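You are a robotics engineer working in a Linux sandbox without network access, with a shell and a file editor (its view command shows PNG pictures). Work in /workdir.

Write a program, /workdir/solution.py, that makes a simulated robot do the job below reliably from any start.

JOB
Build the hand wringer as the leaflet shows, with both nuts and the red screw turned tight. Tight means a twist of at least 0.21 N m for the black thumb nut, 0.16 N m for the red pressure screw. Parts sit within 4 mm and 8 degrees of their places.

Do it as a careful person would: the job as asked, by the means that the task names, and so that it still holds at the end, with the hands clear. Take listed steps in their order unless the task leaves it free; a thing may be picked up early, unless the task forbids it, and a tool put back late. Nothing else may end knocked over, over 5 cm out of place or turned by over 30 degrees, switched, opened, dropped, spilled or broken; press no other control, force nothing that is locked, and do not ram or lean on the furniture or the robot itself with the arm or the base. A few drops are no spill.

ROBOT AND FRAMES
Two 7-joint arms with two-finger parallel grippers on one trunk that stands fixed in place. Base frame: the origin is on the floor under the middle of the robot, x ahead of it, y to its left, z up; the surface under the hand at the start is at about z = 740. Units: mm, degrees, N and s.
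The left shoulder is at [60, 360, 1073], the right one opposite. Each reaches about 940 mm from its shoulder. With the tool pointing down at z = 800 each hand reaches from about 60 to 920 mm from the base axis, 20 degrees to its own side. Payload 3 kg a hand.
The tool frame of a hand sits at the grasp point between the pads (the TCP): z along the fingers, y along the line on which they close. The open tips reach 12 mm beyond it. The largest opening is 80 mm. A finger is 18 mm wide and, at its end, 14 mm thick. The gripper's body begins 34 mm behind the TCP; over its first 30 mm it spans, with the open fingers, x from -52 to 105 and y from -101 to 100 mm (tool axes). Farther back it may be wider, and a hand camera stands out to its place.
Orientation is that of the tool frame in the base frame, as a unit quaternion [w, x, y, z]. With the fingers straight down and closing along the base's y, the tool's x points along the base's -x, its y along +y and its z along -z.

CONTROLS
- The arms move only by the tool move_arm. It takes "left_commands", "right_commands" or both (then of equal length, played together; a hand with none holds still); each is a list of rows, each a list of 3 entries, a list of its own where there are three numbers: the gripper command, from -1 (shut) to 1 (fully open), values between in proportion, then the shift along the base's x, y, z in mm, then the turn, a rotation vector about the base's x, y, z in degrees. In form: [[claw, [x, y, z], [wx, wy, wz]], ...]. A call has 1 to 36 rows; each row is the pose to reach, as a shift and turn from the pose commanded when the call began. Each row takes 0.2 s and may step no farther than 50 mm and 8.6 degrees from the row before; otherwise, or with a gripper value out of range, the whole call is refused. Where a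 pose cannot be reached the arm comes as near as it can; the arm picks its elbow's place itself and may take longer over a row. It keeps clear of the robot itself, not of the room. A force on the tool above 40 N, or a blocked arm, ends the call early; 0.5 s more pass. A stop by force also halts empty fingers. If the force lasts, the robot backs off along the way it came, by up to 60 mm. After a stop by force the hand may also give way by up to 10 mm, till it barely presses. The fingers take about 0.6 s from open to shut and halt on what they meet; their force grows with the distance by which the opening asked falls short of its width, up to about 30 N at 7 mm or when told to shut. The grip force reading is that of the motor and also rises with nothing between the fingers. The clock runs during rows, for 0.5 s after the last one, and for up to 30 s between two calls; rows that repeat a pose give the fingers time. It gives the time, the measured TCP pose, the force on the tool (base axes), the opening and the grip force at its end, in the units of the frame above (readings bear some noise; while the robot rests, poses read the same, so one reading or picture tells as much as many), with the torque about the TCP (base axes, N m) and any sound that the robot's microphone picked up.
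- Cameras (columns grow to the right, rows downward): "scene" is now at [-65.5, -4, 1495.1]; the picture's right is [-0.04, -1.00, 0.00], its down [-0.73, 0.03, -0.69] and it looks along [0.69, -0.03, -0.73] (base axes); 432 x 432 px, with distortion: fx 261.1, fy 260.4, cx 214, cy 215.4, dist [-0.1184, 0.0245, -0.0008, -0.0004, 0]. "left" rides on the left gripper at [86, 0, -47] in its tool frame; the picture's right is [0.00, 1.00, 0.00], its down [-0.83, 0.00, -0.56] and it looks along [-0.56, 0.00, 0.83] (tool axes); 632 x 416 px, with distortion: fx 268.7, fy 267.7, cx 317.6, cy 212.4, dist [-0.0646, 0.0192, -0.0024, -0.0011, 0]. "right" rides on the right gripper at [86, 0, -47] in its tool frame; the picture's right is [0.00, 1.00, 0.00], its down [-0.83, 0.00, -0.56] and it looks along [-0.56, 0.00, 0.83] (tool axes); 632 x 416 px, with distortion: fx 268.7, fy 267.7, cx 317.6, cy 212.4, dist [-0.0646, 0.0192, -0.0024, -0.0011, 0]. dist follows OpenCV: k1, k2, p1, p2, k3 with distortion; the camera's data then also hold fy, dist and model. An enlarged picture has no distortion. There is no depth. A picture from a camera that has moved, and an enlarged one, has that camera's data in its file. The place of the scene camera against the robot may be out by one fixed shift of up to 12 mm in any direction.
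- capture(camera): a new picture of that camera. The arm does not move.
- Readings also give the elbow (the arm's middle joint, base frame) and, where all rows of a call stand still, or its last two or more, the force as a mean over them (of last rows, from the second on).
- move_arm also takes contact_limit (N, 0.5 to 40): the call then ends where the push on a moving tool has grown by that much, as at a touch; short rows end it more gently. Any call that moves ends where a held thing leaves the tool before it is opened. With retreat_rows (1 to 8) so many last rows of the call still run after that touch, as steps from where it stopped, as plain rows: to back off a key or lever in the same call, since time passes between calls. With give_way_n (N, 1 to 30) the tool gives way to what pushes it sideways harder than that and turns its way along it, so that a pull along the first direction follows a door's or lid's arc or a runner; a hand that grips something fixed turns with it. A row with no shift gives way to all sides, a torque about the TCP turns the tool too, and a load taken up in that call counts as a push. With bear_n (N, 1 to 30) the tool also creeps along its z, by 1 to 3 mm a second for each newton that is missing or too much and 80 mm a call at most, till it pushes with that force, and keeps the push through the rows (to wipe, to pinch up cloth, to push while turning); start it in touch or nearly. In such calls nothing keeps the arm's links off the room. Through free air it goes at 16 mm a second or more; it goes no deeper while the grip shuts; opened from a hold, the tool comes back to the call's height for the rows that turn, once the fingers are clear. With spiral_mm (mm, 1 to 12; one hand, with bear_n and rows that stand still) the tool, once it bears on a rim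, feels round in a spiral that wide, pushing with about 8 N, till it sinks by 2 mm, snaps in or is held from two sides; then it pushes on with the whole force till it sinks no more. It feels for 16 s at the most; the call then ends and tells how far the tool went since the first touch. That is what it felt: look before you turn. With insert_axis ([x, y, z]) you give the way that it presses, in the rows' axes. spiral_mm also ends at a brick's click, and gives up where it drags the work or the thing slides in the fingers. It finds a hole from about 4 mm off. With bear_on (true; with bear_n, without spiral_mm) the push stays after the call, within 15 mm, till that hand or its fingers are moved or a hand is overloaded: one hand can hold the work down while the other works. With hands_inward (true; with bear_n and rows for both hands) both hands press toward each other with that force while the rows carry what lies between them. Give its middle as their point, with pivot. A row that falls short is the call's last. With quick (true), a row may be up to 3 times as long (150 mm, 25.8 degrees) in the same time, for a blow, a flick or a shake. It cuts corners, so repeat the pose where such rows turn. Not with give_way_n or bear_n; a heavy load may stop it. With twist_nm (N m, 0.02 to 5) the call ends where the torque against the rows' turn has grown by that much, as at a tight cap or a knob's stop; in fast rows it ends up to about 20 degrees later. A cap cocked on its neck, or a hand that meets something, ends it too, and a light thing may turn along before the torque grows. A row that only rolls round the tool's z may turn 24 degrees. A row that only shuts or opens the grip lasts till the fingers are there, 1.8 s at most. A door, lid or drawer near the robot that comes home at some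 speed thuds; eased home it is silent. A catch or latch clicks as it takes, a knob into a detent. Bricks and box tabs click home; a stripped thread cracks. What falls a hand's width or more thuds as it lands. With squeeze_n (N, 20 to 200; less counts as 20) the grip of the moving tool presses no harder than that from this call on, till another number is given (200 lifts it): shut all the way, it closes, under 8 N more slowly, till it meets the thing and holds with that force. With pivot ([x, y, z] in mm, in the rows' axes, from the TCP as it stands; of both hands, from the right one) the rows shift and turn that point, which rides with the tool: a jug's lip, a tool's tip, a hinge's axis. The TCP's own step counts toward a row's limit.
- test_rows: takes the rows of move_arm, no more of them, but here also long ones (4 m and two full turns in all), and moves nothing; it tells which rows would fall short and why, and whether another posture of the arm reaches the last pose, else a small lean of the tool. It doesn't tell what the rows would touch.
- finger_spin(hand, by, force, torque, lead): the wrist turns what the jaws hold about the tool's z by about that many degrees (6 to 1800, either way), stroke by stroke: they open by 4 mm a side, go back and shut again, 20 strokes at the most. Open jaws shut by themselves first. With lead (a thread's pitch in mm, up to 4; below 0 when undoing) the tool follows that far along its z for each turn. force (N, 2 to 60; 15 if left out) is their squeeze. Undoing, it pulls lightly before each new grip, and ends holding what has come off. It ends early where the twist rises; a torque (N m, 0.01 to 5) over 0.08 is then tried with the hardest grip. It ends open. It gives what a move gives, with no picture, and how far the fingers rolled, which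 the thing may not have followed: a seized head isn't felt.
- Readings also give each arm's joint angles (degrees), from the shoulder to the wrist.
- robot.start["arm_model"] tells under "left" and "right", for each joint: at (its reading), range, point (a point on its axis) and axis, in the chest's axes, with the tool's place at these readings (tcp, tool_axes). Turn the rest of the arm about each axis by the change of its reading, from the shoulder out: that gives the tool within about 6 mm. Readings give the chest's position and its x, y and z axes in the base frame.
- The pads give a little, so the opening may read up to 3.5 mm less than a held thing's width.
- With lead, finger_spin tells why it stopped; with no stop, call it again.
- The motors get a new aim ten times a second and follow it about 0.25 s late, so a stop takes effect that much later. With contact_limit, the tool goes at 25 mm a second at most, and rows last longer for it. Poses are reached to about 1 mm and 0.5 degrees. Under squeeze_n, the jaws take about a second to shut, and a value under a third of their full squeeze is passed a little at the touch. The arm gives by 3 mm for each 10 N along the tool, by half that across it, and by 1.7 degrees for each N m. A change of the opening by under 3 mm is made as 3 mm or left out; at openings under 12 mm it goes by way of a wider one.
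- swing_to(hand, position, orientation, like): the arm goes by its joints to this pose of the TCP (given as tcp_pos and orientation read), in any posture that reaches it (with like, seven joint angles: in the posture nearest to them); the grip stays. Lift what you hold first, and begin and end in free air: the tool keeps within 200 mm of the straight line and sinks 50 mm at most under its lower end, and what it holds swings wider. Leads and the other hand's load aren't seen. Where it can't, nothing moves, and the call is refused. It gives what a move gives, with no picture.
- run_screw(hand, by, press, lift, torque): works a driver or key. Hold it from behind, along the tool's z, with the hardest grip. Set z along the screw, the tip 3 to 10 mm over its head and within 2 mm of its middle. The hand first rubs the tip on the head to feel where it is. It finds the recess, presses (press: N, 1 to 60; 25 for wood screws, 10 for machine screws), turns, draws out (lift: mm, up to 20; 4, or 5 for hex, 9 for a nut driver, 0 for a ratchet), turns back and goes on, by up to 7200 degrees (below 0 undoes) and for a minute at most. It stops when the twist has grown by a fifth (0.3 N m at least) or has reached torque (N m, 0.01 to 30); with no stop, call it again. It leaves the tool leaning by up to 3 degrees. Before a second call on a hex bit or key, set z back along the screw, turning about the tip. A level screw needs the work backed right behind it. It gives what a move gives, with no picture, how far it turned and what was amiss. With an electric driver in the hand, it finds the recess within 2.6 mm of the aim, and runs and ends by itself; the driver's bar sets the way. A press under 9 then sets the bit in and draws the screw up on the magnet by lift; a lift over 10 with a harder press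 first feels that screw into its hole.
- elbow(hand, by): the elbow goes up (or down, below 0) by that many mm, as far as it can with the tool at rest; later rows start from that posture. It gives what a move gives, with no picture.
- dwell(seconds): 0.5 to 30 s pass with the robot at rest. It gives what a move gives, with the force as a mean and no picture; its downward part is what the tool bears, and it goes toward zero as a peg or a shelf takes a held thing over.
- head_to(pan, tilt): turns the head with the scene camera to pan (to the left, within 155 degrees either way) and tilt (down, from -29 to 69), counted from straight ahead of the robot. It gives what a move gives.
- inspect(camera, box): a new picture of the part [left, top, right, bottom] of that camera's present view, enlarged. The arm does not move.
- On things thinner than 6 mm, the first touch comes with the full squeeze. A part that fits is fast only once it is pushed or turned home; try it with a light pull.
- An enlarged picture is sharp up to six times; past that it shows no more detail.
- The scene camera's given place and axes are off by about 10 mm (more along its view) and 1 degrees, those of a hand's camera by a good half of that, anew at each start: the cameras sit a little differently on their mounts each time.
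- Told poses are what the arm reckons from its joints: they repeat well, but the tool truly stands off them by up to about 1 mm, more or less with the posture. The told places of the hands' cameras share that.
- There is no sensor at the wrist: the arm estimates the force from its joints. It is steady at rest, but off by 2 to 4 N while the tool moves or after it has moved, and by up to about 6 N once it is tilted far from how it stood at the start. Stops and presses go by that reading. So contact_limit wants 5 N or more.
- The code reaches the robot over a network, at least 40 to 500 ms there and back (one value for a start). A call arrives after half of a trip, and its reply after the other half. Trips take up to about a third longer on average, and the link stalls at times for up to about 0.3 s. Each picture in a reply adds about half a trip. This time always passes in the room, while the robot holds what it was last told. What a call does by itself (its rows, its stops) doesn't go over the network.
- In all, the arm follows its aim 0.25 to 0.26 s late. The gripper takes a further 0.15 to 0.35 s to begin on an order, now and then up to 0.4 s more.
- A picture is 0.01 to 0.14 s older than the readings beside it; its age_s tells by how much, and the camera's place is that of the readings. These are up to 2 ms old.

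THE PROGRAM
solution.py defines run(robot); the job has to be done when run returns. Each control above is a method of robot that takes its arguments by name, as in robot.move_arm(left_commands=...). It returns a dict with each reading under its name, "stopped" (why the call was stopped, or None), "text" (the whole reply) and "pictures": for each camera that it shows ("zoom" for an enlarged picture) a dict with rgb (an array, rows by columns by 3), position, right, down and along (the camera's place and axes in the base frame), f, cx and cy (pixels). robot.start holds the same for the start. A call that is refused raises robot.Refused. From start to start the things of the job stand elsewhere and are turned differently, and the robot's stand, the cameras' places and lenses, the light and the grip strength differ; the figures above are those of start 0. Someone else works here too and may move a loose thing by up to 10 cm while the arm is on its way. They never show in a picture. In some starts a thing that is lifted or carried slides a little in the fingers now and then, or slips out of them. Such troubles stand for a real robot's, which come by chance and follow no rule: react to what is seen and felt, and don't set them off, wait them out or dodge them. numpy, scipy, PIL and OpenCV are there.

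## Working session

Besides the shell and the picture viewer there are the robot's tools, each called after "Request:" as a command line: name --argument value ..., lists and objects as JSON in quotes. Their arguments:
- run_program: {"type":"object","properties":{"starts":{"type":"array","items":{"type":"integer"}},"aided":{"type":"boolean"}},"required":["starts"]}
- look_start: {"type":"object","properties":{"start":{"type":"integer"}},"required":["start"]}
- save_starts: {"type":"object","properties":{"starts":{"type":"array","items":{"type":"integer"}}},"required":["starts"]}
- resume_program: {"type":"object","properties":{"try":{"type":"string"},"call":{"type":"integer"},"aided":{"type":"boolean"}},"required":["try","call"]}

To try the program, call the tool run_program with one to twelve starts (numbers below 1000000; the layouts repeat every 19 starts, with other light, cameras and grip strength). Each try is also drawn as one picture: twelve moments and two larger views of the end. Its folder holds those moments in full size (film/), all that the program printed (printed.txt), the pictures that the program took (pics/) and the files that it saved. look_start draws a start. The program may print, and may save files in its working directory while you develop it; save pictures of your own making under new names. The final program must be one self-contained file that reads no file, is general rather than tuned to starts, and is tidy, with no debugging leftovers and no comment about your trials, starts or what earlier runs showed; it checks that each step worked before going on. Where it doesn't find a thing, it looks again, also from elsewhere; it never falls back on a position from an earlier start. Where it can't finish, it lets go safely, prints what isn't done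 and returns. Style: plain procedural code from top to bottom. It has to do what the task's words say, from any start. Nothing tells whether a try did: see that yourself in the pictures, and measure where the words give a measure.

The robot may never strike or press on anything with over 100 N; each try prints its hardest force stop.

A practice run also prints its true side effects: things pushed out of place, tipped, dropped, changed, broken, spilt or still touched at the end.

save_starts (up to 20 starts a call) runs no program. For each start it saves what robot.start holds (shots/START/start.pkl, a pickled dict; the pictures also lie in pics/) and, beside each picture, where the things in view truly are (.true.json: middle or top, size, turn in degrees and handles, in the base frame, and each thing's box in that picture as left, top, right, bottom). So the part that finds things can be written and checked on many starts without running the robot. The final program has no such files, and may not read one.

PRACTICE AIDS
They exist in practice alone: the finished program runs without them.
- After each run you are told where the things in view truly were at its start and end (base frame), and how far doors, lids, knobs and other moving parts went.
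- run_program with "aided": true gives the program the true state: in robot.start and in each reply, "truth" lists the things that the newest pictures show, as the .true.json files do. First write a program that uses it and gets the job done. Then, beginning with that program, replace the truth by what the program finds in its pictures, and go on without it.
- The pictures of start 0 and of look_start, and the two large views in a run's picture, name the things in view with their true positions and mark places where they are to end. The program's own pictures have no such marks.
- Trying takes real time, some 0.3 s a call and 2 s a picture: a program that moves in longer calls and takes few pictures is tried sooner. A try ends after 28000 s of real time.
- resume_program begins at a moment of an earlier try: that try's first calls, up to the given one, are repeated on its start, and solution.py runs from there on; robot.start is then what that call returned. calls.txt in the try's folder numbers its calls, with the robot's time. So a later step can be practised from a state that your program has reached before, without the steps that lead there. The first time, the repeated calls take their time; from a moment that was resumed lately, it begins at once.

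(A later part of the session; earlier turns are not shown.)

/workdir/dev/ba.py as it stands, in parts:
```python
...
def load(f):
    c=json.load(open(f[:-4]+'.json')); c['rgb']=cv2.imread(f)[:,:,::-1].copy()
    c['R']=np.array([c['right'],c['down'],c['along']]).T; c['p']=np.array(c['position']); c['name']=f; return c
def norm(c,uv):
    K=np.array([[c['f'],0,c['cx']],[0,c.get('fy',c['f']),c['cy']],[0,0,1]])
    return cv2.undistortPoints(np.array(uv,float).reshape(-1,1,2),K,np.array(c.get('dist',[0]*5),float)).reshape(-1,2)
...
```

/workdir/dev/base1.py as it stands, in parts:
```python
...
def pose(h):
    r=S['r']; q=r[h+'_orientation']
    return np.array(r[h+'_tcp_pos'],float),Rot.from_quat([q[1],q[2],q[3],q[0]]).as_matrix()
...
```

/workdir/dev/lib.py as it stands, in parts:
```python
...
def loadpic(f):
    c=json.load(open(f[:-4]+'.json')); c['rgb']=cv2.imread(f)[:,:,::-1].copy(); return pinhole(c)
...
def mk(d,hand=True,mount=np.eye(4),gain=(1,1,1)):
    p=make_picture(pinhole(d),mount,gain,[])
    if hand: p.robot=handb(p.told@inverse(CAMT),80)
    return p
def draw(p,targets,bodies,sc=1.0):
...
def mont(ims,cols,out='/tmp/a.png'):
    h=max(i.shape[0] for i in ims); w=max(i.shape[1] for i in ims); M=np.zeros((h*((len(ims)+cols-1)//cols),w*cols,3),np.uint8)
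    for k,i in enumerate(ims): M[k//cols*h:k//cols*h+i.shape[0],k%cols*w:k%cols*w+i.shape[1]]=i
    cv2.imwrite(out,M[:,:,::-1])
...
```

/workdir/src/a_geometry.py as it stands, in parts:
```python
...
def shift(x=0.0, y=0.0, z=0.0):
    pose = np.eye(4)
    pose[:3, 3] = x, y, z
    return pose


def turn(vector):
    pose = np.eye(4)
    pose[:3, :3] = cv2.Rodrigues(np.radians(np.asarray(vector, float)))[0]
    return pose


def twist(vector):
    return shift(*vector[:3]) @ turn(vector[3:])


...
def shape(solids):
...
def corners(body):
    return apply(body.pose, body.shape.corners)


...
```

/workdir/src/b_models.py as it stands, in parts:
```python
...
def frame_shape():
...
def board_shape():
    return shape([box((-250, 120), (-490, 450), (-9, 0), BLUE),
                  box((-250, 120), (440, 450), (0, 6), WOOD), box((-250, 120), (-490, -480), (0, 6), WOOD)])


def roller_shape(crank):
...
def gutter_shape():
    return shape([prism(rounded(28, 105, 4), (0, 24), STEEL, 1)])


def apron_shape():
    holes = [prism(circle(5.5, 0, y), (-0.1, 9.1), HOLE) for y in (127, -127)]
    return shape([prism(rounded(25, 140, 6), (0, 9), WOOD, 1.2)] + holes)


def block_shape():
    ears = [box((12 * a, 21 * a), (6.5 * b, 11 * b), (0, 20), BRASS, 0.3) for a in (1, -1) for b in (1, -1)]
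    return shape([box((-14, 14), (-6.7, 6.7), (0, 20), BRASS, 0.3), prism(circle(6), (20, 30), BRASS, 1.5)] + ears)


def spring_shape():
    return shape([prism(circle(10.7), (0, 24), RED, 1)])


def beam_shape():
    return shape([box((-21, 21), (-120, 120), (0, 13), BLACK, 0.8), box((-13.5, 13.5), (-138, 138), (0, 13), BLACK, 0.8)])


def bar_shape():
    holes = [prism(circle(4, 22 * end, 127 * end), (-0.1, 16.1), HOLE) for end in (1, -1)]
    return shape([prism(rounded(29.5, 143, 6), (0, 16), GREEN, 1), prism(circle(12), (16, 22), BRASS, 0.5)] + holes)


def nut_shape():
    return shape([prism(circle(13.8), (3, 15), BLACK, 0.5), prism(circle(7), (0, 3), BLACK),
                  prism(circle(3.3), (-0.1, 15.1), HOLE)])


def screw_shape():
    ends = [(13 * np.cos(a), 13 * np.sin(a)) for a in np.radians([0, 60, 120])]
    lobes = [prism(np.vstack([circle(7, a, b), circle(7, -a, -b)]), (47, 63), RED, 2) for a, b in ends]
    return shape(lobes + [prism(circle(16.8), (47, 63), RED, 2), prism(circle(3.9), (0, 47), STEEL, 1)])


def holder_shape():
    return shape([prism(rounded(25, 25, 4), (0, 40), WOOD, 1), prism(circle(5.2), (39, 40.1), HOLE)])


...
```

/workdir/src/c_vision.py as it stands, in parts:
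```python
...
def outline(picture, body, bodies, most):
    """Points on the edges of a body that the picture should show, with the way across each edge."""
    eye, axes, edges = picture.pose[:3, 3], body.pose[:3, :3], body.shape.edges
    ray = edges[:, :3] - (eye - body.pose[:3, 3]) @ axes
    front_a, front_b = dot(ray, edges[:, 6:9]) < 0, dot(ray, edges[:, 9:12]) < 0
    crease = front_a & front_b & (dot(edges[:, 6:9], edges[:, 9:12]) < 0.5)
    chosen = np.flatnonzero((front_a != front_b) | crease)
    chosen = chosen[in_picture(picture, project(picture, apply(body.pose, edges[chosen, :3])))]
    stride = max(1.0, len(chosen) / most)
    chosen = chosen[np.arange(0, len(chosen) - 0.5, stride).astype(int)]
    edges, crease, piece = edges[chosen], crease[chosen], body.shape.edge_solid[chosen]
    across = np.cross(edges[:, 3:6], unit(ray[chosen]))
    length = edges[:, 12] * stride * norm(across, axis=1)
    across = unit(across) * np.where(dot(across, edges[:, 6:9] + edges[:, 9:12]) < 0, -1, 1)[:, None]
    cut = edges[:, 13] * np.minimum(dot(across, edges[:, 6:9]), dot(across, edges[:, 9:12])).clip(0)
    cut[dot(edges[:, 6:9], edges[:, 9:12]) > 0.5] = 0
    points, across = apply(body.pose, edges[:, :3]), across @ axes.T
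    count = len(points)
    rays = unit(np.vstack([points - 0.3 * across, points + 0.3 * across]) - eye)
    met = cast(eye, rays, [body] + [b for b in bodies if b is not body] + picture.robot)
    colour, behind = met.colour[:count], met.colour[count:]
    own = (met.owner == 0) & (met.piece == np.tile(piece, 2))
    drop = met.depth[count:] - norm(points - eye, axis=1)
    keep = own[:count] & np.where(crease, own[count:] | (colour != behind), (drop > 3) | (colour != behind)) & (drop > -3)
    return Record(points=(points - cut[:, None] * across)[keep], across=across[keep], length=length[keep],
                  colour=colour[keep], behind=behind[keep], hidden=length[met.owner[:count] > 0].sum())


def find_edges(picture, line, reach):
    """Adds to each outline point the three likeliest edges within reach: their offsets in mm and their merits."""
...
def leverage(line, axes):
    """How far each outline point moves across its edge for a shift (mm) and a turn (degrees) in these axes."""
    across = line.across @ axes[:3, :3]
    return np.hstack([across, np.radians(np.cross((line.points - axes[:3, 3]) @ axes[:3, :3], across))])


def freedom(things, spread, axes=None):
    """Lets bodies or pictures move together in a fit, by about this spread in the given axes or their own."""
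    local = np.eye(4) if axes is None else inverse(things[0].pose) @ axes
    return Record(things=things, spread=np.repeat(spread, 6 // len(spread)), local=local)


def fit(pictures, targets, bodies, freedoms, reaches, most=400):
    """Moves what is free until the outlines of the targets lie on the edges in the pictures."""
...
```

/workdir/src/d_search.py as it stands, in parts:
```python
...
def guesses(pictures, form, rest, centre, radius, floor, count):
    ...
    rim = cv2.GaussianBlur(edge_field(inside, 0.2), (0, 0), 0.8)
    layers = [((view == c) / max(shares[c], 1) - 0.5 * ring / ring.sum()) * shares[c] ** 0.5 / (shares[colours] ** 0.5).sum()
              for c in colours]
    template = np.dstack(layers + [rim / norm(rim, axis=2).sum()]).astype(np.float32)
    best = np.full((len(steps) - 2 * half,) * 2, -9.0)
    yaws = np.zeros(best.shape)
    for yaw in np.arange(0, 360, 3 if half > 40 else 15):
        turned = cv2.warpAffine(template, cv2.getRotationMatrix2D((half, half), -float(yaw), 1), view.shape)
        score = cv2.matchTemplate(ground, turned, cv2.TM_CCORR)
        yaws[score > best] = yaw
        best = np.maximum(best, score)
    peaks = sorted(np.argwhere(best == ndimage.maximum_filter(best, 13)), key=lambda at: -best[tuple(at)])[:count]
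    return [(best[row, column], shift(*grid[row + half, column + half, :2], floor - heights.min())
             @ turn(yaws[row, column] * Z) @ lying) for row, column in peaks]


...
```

View /tmp/a.png

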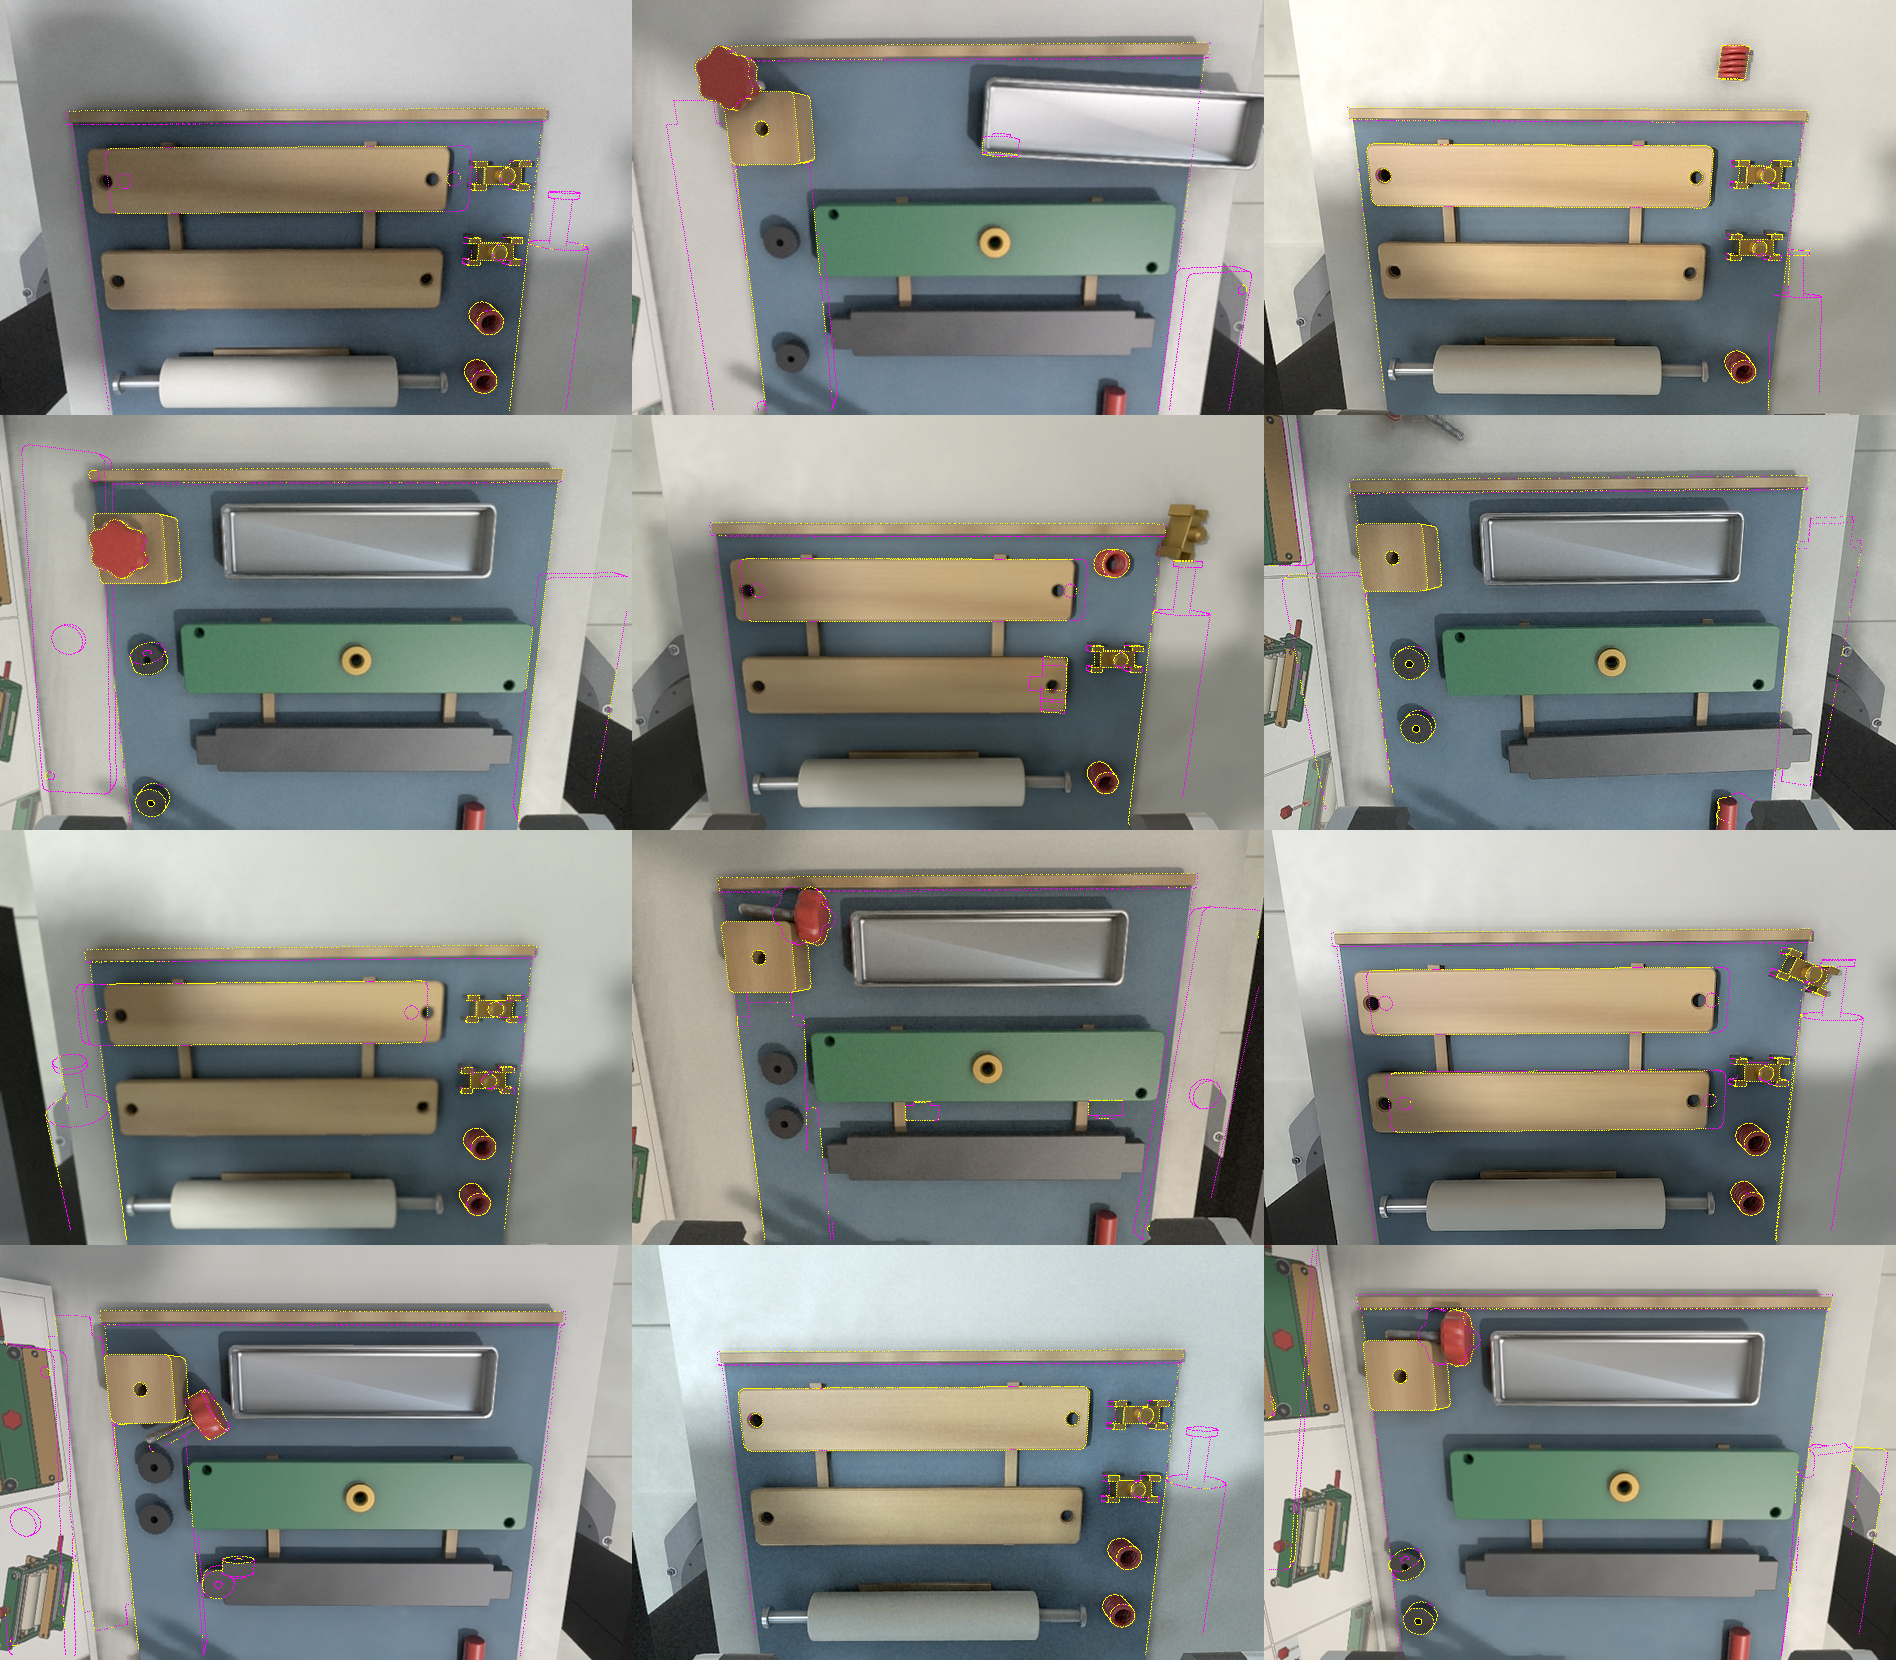

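```bash
cd /workdir && python3 - <<'E'
s=open('src/d_search.py').read()
s=s.replace("""        score = cv2.matchTemplate""","""        turned[..., 2:] = turned[..., 2:] @ turn(2 * yaw * Z)[:2, :2].T
        score = cv2.matchTemplate""")
open('src/d_search.py','w').write(s)
E
python3 dev/t2.py
```

```text
4 apron 0.96 [-96. 397. 759.] 1.0 2.2 | 4 apron 0.91 [-94. 315. 758.] 1.0 2.3 | 4 roller 0.62 [-90. 223. 764.] 10.0 2.3 | 4 block 0.71 [ 84. 401. 766.] 4.0 2.6 | 4 block 0.65 [ 85. 340. 764.] 11.0 2.5 | 4 spring 0.92 [ 83. 283. 766.] 4.0 1.1 | 4 spring 0.83 [ 83. 229. 765.] 7.0 1.0 | 
4 bar 0.46 [ -90. -340.  760.] 8.0 2.1 | 4 beam 0.71 [ -90. -259.  757.] 2.0 1.9 | 4 gutter 0.36 [  79. -298.  762.] 6.0 1.8 | 4 holder 0.79 [  79. -429.  769.] 1.0 0.4 | 4 screw 0.76 [  96. -461.  770.] 2.0 1.8 | 4 nut 0.33 [ -89. -451.  765.] 94.0 1.1 | 4 nut 0.15 [ 195. -397.  769.] 79.0 1.0 | 
9 apron 0.94 [-95. 396. 759.] 1.0 2.0 | 9 apron 0.93 [-94. 313. 757.] 1.0 2.1 | 9 roller 0.61 [-91. 221. 764.] 32.0 2.2 | 9 block 0.78 [ 85. 399. 766.] 3.0 2.3 | 9 block 0.68 [ 86. 338. 763.] 11.0 2.4 | 9 spring 0.98 [ 58. 485. 751.] 95.0 1.1 | 9 spring 0.95 [ 83. 227. 765.] 6.0 1.1 | 
9 bar 0.48 [ -90. -342.  763.] 2.0 2.1 | 9 beam 0.82 [ -90. -260.  759.] 3.0 2.0 | 9 gutter 0.35 [ -90. -435.  759.] 1.0 1.8 | 9 holder 0.6 [  79. -430.  770.] 1.0 0.4 | 9 screw 0.5 [  88. -429.  776.] 14.0 1.8 | 9 nut 0.75 [  81. -341.  766.] 61.0 1.2 | 9 nut 0.68 [  95. -206.  753.] 1.0 1.1 | 
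14 apron 0.94 [-96. 397. 759.] 1.0 2.1 | 14 apron 0.94 [-95. 314. 757.] 1.0 2.0 | 14 roller 0.61 [-91. 223. 763.] 33.0 2.1 | 14 block 0.88 [137. 443. 755.] 24.0 2.3 | 14 block 0.65 [ 84. 340. 766.] 10.0 2.6 | 14 spring 0.96 [ 73. 420. 767.] 1.0 1.3 | 14 spring 0.94 [ 84. 228. 763.] 3.0 1.2 | 
14 bar 0.47 [ -90. -341.  762.] 2.0 2.5 | 14 beam 0.86 [-136. -254.  760.] 4.0 2.3 | 14 gutter 0.44 [ 142. -312.  767.] 25.0 1.9 | 14 holder 1.0 [  79. -429.  769.] 0.0 0.5 | 14 screw 0.84 [  53. -538.  754.] 69.0 2.1 | 14 nut 0.86 [  85. -280.  754.] 1.0 1.5 | 14 nut 0.78 [  85. -340.  754.] 2.0 1.5 | 
16 apron 0.95 [-96. 397. 760.] 1.0 2.5 | 16 apron 0.94 [-95. 314. 757.] 4.0 2.5 | 16 roller 0.62 [-91. 223. 764.] 4.0 2.5 | 16 block 0.59 [ 87. 399. 763.] 14.0 2.8 | 16 block 0.58 [ 86. 338. 762.] 17.0 2.9 | 16 spring 0.94 [ 83. 227. 764.] 4.0 1.4 | 16 spring 0.9 [ 82. 282. 766.] 3.0 1.2 | 
16 bar 0.48 [ -89. -340.  762.] 2.0 2.3 | 16 beam 0.46 [ -90. -259.  758.] 3.0 2.4 | 16 gutter 0.34 [  79. -297.  764.] 5.0 2.2 | 16 holder 0.83 [  80. -429.  769.] 0.0 0.6 | 16 screw 0.52 [  67. -463.  769.] 90.0 2.1 | 16 nut 0.48 [ -35. -305.  765.] 84.0 1.4 | 16 nut 0.32 [-190. -302.  764.] 90.0 1.2 | 
11 apron 0.96 [-97. 396. 759.] 1.0 2.3 | 11 apron 0.94 [-95. 313. 756.] 2.0 2.3 | 11 roller 0.67 [-91. 223. 765.] 25.0 2.1 | 11 block 0.71 [115. 417. 759.] 5.0 2.5 | 11 block 0.68 [ 85. 339. 763.] 8.0 2.5 | 11 spring 0.97 [ 83. 282. 764.] 4.0 1.3 | 11 spring 0.85 [ 83. 227. 763.] 3.0 1.3 | 
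11 bar 0.42 [ -90. -341.  763.] 2.0 2.4 | 11 beam 0.83 [ -90. -260.  759.] 3.0 2.3 | 11 gutter 0.24 [ -84. -434.  763.] 5.0 2.1 | 11 holder 0.95 [  79. -430.  770.] 1.0 0.5 | 11 screw 0.6 [  17. -418.  757.] 61.0 2.1 | 11 nut 0.71 [  85. -321.  766.] 69.0 1.4 | 11 nut 0.71 [  85. -365.  754.] 3.0 1.4 | 
7 apron 0.9 [-94. 314. 756.] 4.0 2.6 | 7 apron 0.89 [-96. 397. 759.] 1.0 2.3 | 7 roller 0.7 [-91. 224. 764.] 14.0 2.3 | 7 block 0.69 [ 84. 401. 765.] 3.0 2.5 | 7 block 0.64 [ 84. 340. 765.] 11.0 2.5 | 7 spring 0.97 [ 84. 282. 762.] 2.0 1.3 | 7 spring 0.96 [ 83. 229. 765.] 6.0 1.2 | 
7 bar 0.46 [ -91. -340.  760.] 9.0 2.4 | 7 beam 0.73 [ -92. -260.  759.] 3.0 2.1 | 7 gutter 0.34 [  17. -516.  764.] 11.0 1.8 | 7 holder 0.91 [  78. -430.  768.] 1.0 0.5 | 7 screw 0.61 [  62. -459.  763.] 89.0 1.8 | 7 nut 0.65 [ 101. -266.  753.] 1.0 1.2 | 7 nut 0.63 [  94. -212.  753.] 1.0 1.2 | 
```

```bash
cd /workdir && cat > dev/sets.py <<'E'
exec(open('/workdir/dev/lib.py').read())
NAMES={'drip gutter':'gutter','crank roller':'crank','plain roller':'roller','bearing block':'block','red spring':'spring','apron board':'apron','black pressure beam':'beam','green top bar':'bar','black thumb nut':'nut','red pressure screw':'screw','screw holder':'holder'}
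SH=dict(frame=frame_shape(),board=board_shape(),gutter=gutter_shape(),crank=roller_shape(1),roller=roller_shape(0),block=block_shape(),spring=spring_shape(),apron=apron_shape(),beam=beam_shape(),bar=bar_shape(),nut=nut_shape(),screw=screw_shape(),holder=holder_shape())
def truth_of(s):
    t=json.load(open(f'/workdir/shots/{s%19}/pics/000_scene.true.json'))
    return t if isinstance(t,list) else [v for v in t.values() if isinstance(v,list)][0]
def bodies_of(tr):
    cr=[t for t in tr if t['name']=='crank roller'][0]; F=shift(cr['centre'][0]+171,cr['centre'][1]+22,749)
    B=[Record(name='frame',shape=SH['frame'],pose=F),Record(name='board',shape=SH['board'],pose=F.copy())]
    for t in tr:
        n=NAMES.get(t['name'])
        if n is None: continue
        if n=='crank': T=F@shift(-150,15,21)@turn(78*Y)
        elif t['tilt']>5: continue
        else: T=shift(*t['centre'])@turn((t['yaw']+90)*Z)@shift(*-SH[n].middle)
        B.append(Record(name=n,shape=SH[n],pose=T))
    return B
def sets(which=(4,9,14,16,11,7)):
    out=[]
    for run,s in (('004_start1',1),('005_start5',5)):
        he=np.load(f'/workdir/runs/{run}/he.npy')
        P=[mk(loadpic(f),mount=twist(he)) for f in sorted(glob.glob(f'/workdir/runs/{run}/pics/*.png')) if '000_' not in f]
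        out.append((run,P,bodies_of(truth_of(s))))
    for s in which:
        F,D=pickle.load(open(f'/workdir/runs/014_start{s}/data.pkl','rb'))
        for h in ('left','right'):
            P=[mk(d['pic']) for d in D if d['tag'] in('cal','surveyz','survey') and d['cam']==h]; B=bodies_of(truth_of(s))
            fit(P[2:],B[:1],B,[freedom(P,(8,0.7))],(30,15,8,4,2)); out.append((f'{s}{h}',P,B))
    return out
def groups(P):
    G=[]
    for p in P:
        if G and norm(G[-1][0].told[:3,3]-p.told[:3,3])<2: G[-1].append(p)
        else: G.append([p])
    return G
def frees(P,B): return [freedom([b],(2,2,.3,.2,.2 if b.name!='crank' else 2,20 if b.name=='screw' else 1) if b.name!='board' else (.3,.05)) for b in B]+[freedom(P,(3,0.3))]+[freedom(g,(.4,.06)) for g in groups(P)]+[freedom([p],(.1,.02)) for p in P]
E
cat > dev/t3.py <<'E'
exec(open('/workdir/dev/sets.py').read())
from scipy.spatial import cKDTree
S=sets((4,9,14))
# parameters: one per flat plane, one per solid for smooth planes, one bevel per solid
par={}; 
def pid(k): return par.setdefault(k,len(par))
def key(name,si,n):
    s=SH[name].solids[si]; 
    if len(s.planes)>12 and (abs(n).max()<0.9999 or len(s.planes) in (14,22)and abs(s.planes[:,:3]@n).round(3).tolist().count(0)<12): return (name,si,'round')
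    return (name,si,tuple(n.round(2)+0))
H=np.zeros((900,900)); g=np.zeros(900)
for run,P,B in S:
    fit(P,B,B,frees(P,B),(3,2,1.5),300); fr=frees(P,B); n=6*len(fr)
    rows=[];res=[];w=[]
    for p,b in product(P,B):
        l=outline(p,b,B,500)
        if len(l.points)<5: continue
        find_edges(p,l,2.5); k=(l.merits*np.exp(-l.offsets**2/8)).argmax(1); o=l.offsets[np.arange(len(k)),k]; m=l.merits[np.arange(len(k)),k]
        J=np.zeros((len(o),n+900),np.float32)
        for i,f in enumerate(fr):
            for t in f.things:
                if t is b or t is p: J[:,6*i:6*i+6]=leverage(l,t.pose@f.local)*(1 if t is b else -1)
        a=l.across@b.pose[:3,:3]
        for i,e in enumerate(l.index):
            E=b.shape.edges[e]; si=int(b.shape.edge_solid[e]); c=np.linalg.lstsq(E[6:12].reshape(2,3).T,a[i],rcond=None)[0]
            J[i,n+pid(key(b.name,si,E[6:9]))]+=c[0]; J[i,n+pid(key(b.name,si,E[9:12]))]+=c[1]
            if E[6:9]@E[9:12]<.5: J[i,n+pid((b.name,si,'bevel'))]=-max(0,min(a[i]@E[6:9],a[i]@E[9:12]))
        rows.append(J[m>.3]);res.append(o[m>.3]);w.append((l.weight*m/l.noise**2)[m>.3])
    from scipy.sparse import csr_matrix,vstack
    J=vstack([csr_matrix(r) for r in rows]); r=np.concatenate(res); w=np.concatenate(w); pr=np.r_[np.concatenate([f.spread for f in fr])**-2.,np.ones(900)*.5]; x=np.zeros(n+900)
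    for sg in (1.5,1,.7,.5,.4):
        ww=w/(1+((r-J@x)/sg)**2); A=(J.T.multiply(ww)@J).toarray(); bb=J.T@(ww*r); x=np.linalg.solve(A+np.diag(pr),bb)
    K=np.linalg.solve(A[:n,:n]+np.diag(pr[:n]),A[:n,n:]).T; H+=A[n:,n:]-K@A[:n,n:]; g+=bb[n:]-K@bb[:n]
C=inverse(H+np.eye(900)*.5); x=C@g; last=None
for k in sorted(par,key=lambda k:(k[0],k[1],str(k[2]))):
    i=par[k]
    if C[i,i]**.5<.45 and abs(x[i])>.2:
        if k[:2]!=last:
            s=SH[k[0]].solids[k[1]]; print('\n',k[0],k[1],s.corners.min(0).round(1),s.corners.max(0).round(1),end=': '); last=k[:2]
        nm=k[2] if isinstance(k[2],str) else ''.join(('+' if v>0 else '-')+a for v,a in zip(k[2],'xyz') if abs(v)>.1)
        print(nm,'%.1f'%x[i],end=', ')
pickle.dump(S[:2],open('/tmp/t3.pkl','wb'))
E
sed -i 's/colour=colour\[keep\], behind=behind\[keep\], hidden=/index=chosen[keep], colour=colour[keep], behind=behind[keep], hidden=/' src/c_vision.py; time python3 dev/t3.py
```

```text
 apron 0 [ -25.1 -140.1    0. ] [ 25.1 140.1   9. ]: -y -0.4, -z -1.5, +z -0.6, +y -0.6, bevel -1.0, round -0.4, 
 apron 1 [ -5.6 121.4  -0.1] [  5.6 132.6   9.1]: +z -0.8, round -0.3, 
 apron 2 [  -5.6 -132.6   -0.1] [   5.6 -121.4    9.1]: bevel 1.1, 
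 bar 0 [ -29.6 -143.1    0. ] [ 29.6 143.1  16. ]: -x -0.7, -y -0.7, +z -0.2, +y -0.8, +x -0.3, bevel -0.5, round -0.7, 
 bar 2 [ 18.  123.   -0.1] [ 26.  131.   16.1]: round 0.3, 
 bar 3 [ -26.  -131.    -0.1] [ -18.  -123.    16.1]: +z -0.7, round 0.3, 
 beam 0 [ -21. -120.    0.] [ 21. 120.  13.]: bevel -0.5, 
 beam 1 [ -13.5 -138.     0. ] [ 13.5 138.   13. ]: bevel -0.3, 
 block 0 [-14.   -6.7   0. ] [14.   6.7 20. ]: -z -0.3, +z -0.3, +x 0.3, bevel -0.3, 
 block 1 [-6.1 -6.1 20. ] [ 6.1  6.1 30. ]: +z 0.4, bevel 1.3, round 0.3, 
 block 2 [12.   6.5  0. ] [21. 11. 20.]: +x -0.3, bevel 0.3, 
 block 3 [ 12. -11.   0.] [21.  -6.5 20. ]: -y -0.4, +x -0.3, bevel 0.2, 
 block 4 [-21.    6.5   0. ] [-12.  11.  20.]: -x -0.2, +z 0.2, bevel 0.4, 
 block 5 [-21. -11.   0.] [-12.   -6.5  20. ]: -x -0.5, +y -0.2, 
 board 0 [-250. -490.   -9.] [120. 450.   0.]: -x -0.6, +z 1.3, +x -0.6, bevel 1.1, 
 board 1 [-250.  440.    0.] [120. 450.   6.]: -x -1.2, -y -0.2, -z -2.2, +y -1.6, +x -0.6, bevel -0.7, 
 board 2 [-250. -490.    0.] [ 120. -480.    6.]: -x -1.2, -y -1.9, -z -1.9, +z -1.0, +y -0.5, +x -1.3, bevel -1.6, 
 crank 0 [ -21.1 -100.   -21.1] [ 21.1 100.   21.1]: -y -2.1, +y -2.0, bevel -0.2, 
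 crank 1 [  -6.1 -150.    -6.1] [  6.1 137.    6.1]: round -0.4, 
 crank 2 [-10.5 136.5 -10.5] [ 10.5 141.   10.5]: -y 0.9, round -0.3, 
 crank 3 [ -10.5 -141.   -10.5] [  10.5 -136.5   10.5]: -y -0.6, +y 0.2, round -0.6, 
 crank 4 [ -10. -156.  -64.] [  10. -150.   10.]: -y -0.7, +y -0.8, bevel -0.7, round -1.4, 
 crank 5 [  -9. -215.  -64.] [   9. -156.  -46.]: -y -0.6, +y 0.6, bevel -0.4, round -0.3, 
 frame 0 [ -70. -145.    0.] [ 70. 145.  10.]: -x -0.3, -y -0.5, -z -3.3, +y -0.5, +x -0.5, bevel -0.4, round -0.7, 
 frame 1 [-64.5 -45.    9. ] [-44.5  45.   10.2]: -x -0.5, -z -1.7, +z 0.7, +x 0.9, 
 frame 2 [-55.  121.5  10. ] [ 55.  132.5  50. ]: -x+z -0.4, -y -0.3, +y 0.4, +x+z -0.3, bevel -0.7, 
 frame 3 [-29.4 121.5  50. ] [ 29.4 132.5  72. ]: -x 0.3, -y 0.3, +y 0.4, bevel 0.3, 
 frame 4 [ 19. 124. 196.] [ 25. 130. 223.]: -z 0.8, +z -1.3, bevel -0.2, 
 frame 5 [ 14.5 121.5  50. ] [ 29.5 132.5 196. ]: -x+z -1.3, -x -0.3, -y -1.1, +z -0.8, +y 0.3, bevel -0.5, 
 frame 6 [  6.5 121.5  72. ] [ 14.5 132.5 126. ]: -x+z -1.1, +y 0.3, bevel 0.3, 
 frame 7 [ 29.5 121.5  66. ] [ 80.  132.5  85. ]: +z -0.4, +y 0.6, +x -0.4, 
 frame 8 [ 58. 123.  85.] [ 66. 131. 100.]: -z 1.1, +z -1.7, round -0.2, 
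 frame 9 [-29.5 121.5  50. ] [-14.5 132.5 196. ]: +z -1.0, +y 0.6, +x+z -1.3, +x -0.9, 
 frame 10 [-14.5 121.5  72. ] [ -6.5 132.5 126. ]: -y -0.3, +y 0.3, +x+z -1.2, +x -0.3, bevel -0.2, 
 frame 11 [-80.  121.5  66. ] [-29.5 132.5  85. ]: -x-z -0.4, -x -0.3, +z -0.8, +y 0.6, bevel -0.5, 
 frame 12 [-66. 123.  85.] [-58. 131. 100.]: -z 1.1, +z -0.6, bevel 0.8, round -0.4, 
 frame 13 [ -55.  -132.5   10. ] [  55.  -121.5   50. ]: -y 0.6, +y 0.4, +x+z -0.5, 
 frame 14 [ -29.4 -132.5   50. ] [  29.4 -121.5   72. ]: -x 0.4, -y 0.4, +z 0.4, +y 0.7, +x 0.4, bevel 1.1, 
 frame 15 [ -25. -130.  196.] [ -19. -124.  223.]: -z 1.0, +z -1.0, bevel -0.4, round -0.4, 
 frame 16 [  14.5 -132.5   50. ] [  29.5 -121.5  196. ]: -x+z -1.2, -y 0.5, +z -0.6, +y 0.3, +x 0.4, bevel 0.6, 
 frame 17 [   6.5 -132.5   72. ] [  14.5 -121.5  126. ]: -x+z -1.2, -y 0.5, 
 frame 18 [  29.5 -132.5   66. ] [  80.  -121.5   85. ]: -y 0.5, +z -0.2, +y 0.2, +x -0.2, bevel 0.4, 
 frame 19 [  58. -131.   85.] [  66. -123.  100.]: -z 0.7, +z -1.1, round -0.2, 
 frame 20 [ -29.5 -132.5   50. ] [ -14.5 -121.5  196. ]: -y 0.4, +z -1.1, +x+z -1.6, +x -0.7, bevel -0.2, 
 frame 21 [ -14.5 -132.5   72. ] [  -6.5 -121.5  126. ]: +y -0.3, +x+z -1.1, bevel -0.5, 
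 frame 22 [ -80.  -132.5   66. ] [ -29.5 -121.5   85. ]: -x-z -0.5, -x -0.4, -y 0.7, +z -0.7, bevel -0.3, 
 frame 23 [ -66. -131.   85.] [ -58. -123.  100.]: -z 0.6, +z -1.6, round -0.5, 
 gutter 0 [ -28. -105.    0.] [ 28. 105.  24.]: -x -0.3, -y -0.9, -z 1.7, +z -0.4, +y -1.2, +x -1.0, bevel -1.1, round -1.7, 
 holder 0 [-25. -25.   0.] [25. 25. 40.]: -x -0.3, -z -0.8, +z -0.5, bevel -0.9, 
 holder 1 [-5.3 -5.3 39. ] [ 5.3  5.3 40.1]: +z -0.7, 
 nut 0 [-13.9 -13.9   3. ] [13.9 13.9 15. ]: -z -1.1, +z -0.3, bevel -0.3, 
 nut 2 [-3.3 -3.3 -0.1] [ 3.3  3.3 15.1]: +z -0.2, 
 roller 1 [  -6.1 -137.    -6.1] [  6.1 137.    6.1]: round -0.3, 
 roller 2 [-10.5 136.5 -10.5] [ 10.5 141.   10.5]: round -0.8, 
 roller 3 [ -10.5 -141.   -10.5] [  10.5 -136.5   10.5]: bevel -1.3, round -1.0, 
 screw 1 [-13.6 -18.3  47. ] [13.6 18.3 63. ]: round -0.3, 
 screw 2 [-13.6 -18.3  47. ] [13.6 18.3 63. ]: round -0.4, 
 spring 0 [-10.7 -10.7   0. ] [10.7 10.7 24. ]: -z -0.9, +z -0.4, bevel -0.4, 
real	0m32.659s
user	0m46.851s
sys	0m1.475s
```

```bash
cd /workdir && cat > dev/t4.py <<'E'
exec(open('/workdir/dev/sets.py').read())
S=pickle.load(open('/tmp/t3.pkl','rb')); ims=[]
for a in sys.argv[1:]:
    k,n=a.split(':'); run,P,B=S[int(k)]
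    fs=[f for f in sorted(glob.glob(f'/workdir/runs/{run}/pics/*.png')) if '000_' not in f]
    p=P[[i for i,f in enumerate(fs) if '/'+n+'_' in f.split('pics')[1]][0]]
    ims.append(draw(p,B,B))
mont(ims,3)
E
python3 dev/t4.py 0:018 0:019 0:020 1:012 1:018 1:021 1:010 1:020 1:029 1:035 0:047 0:064
```

```text
(no output)
```

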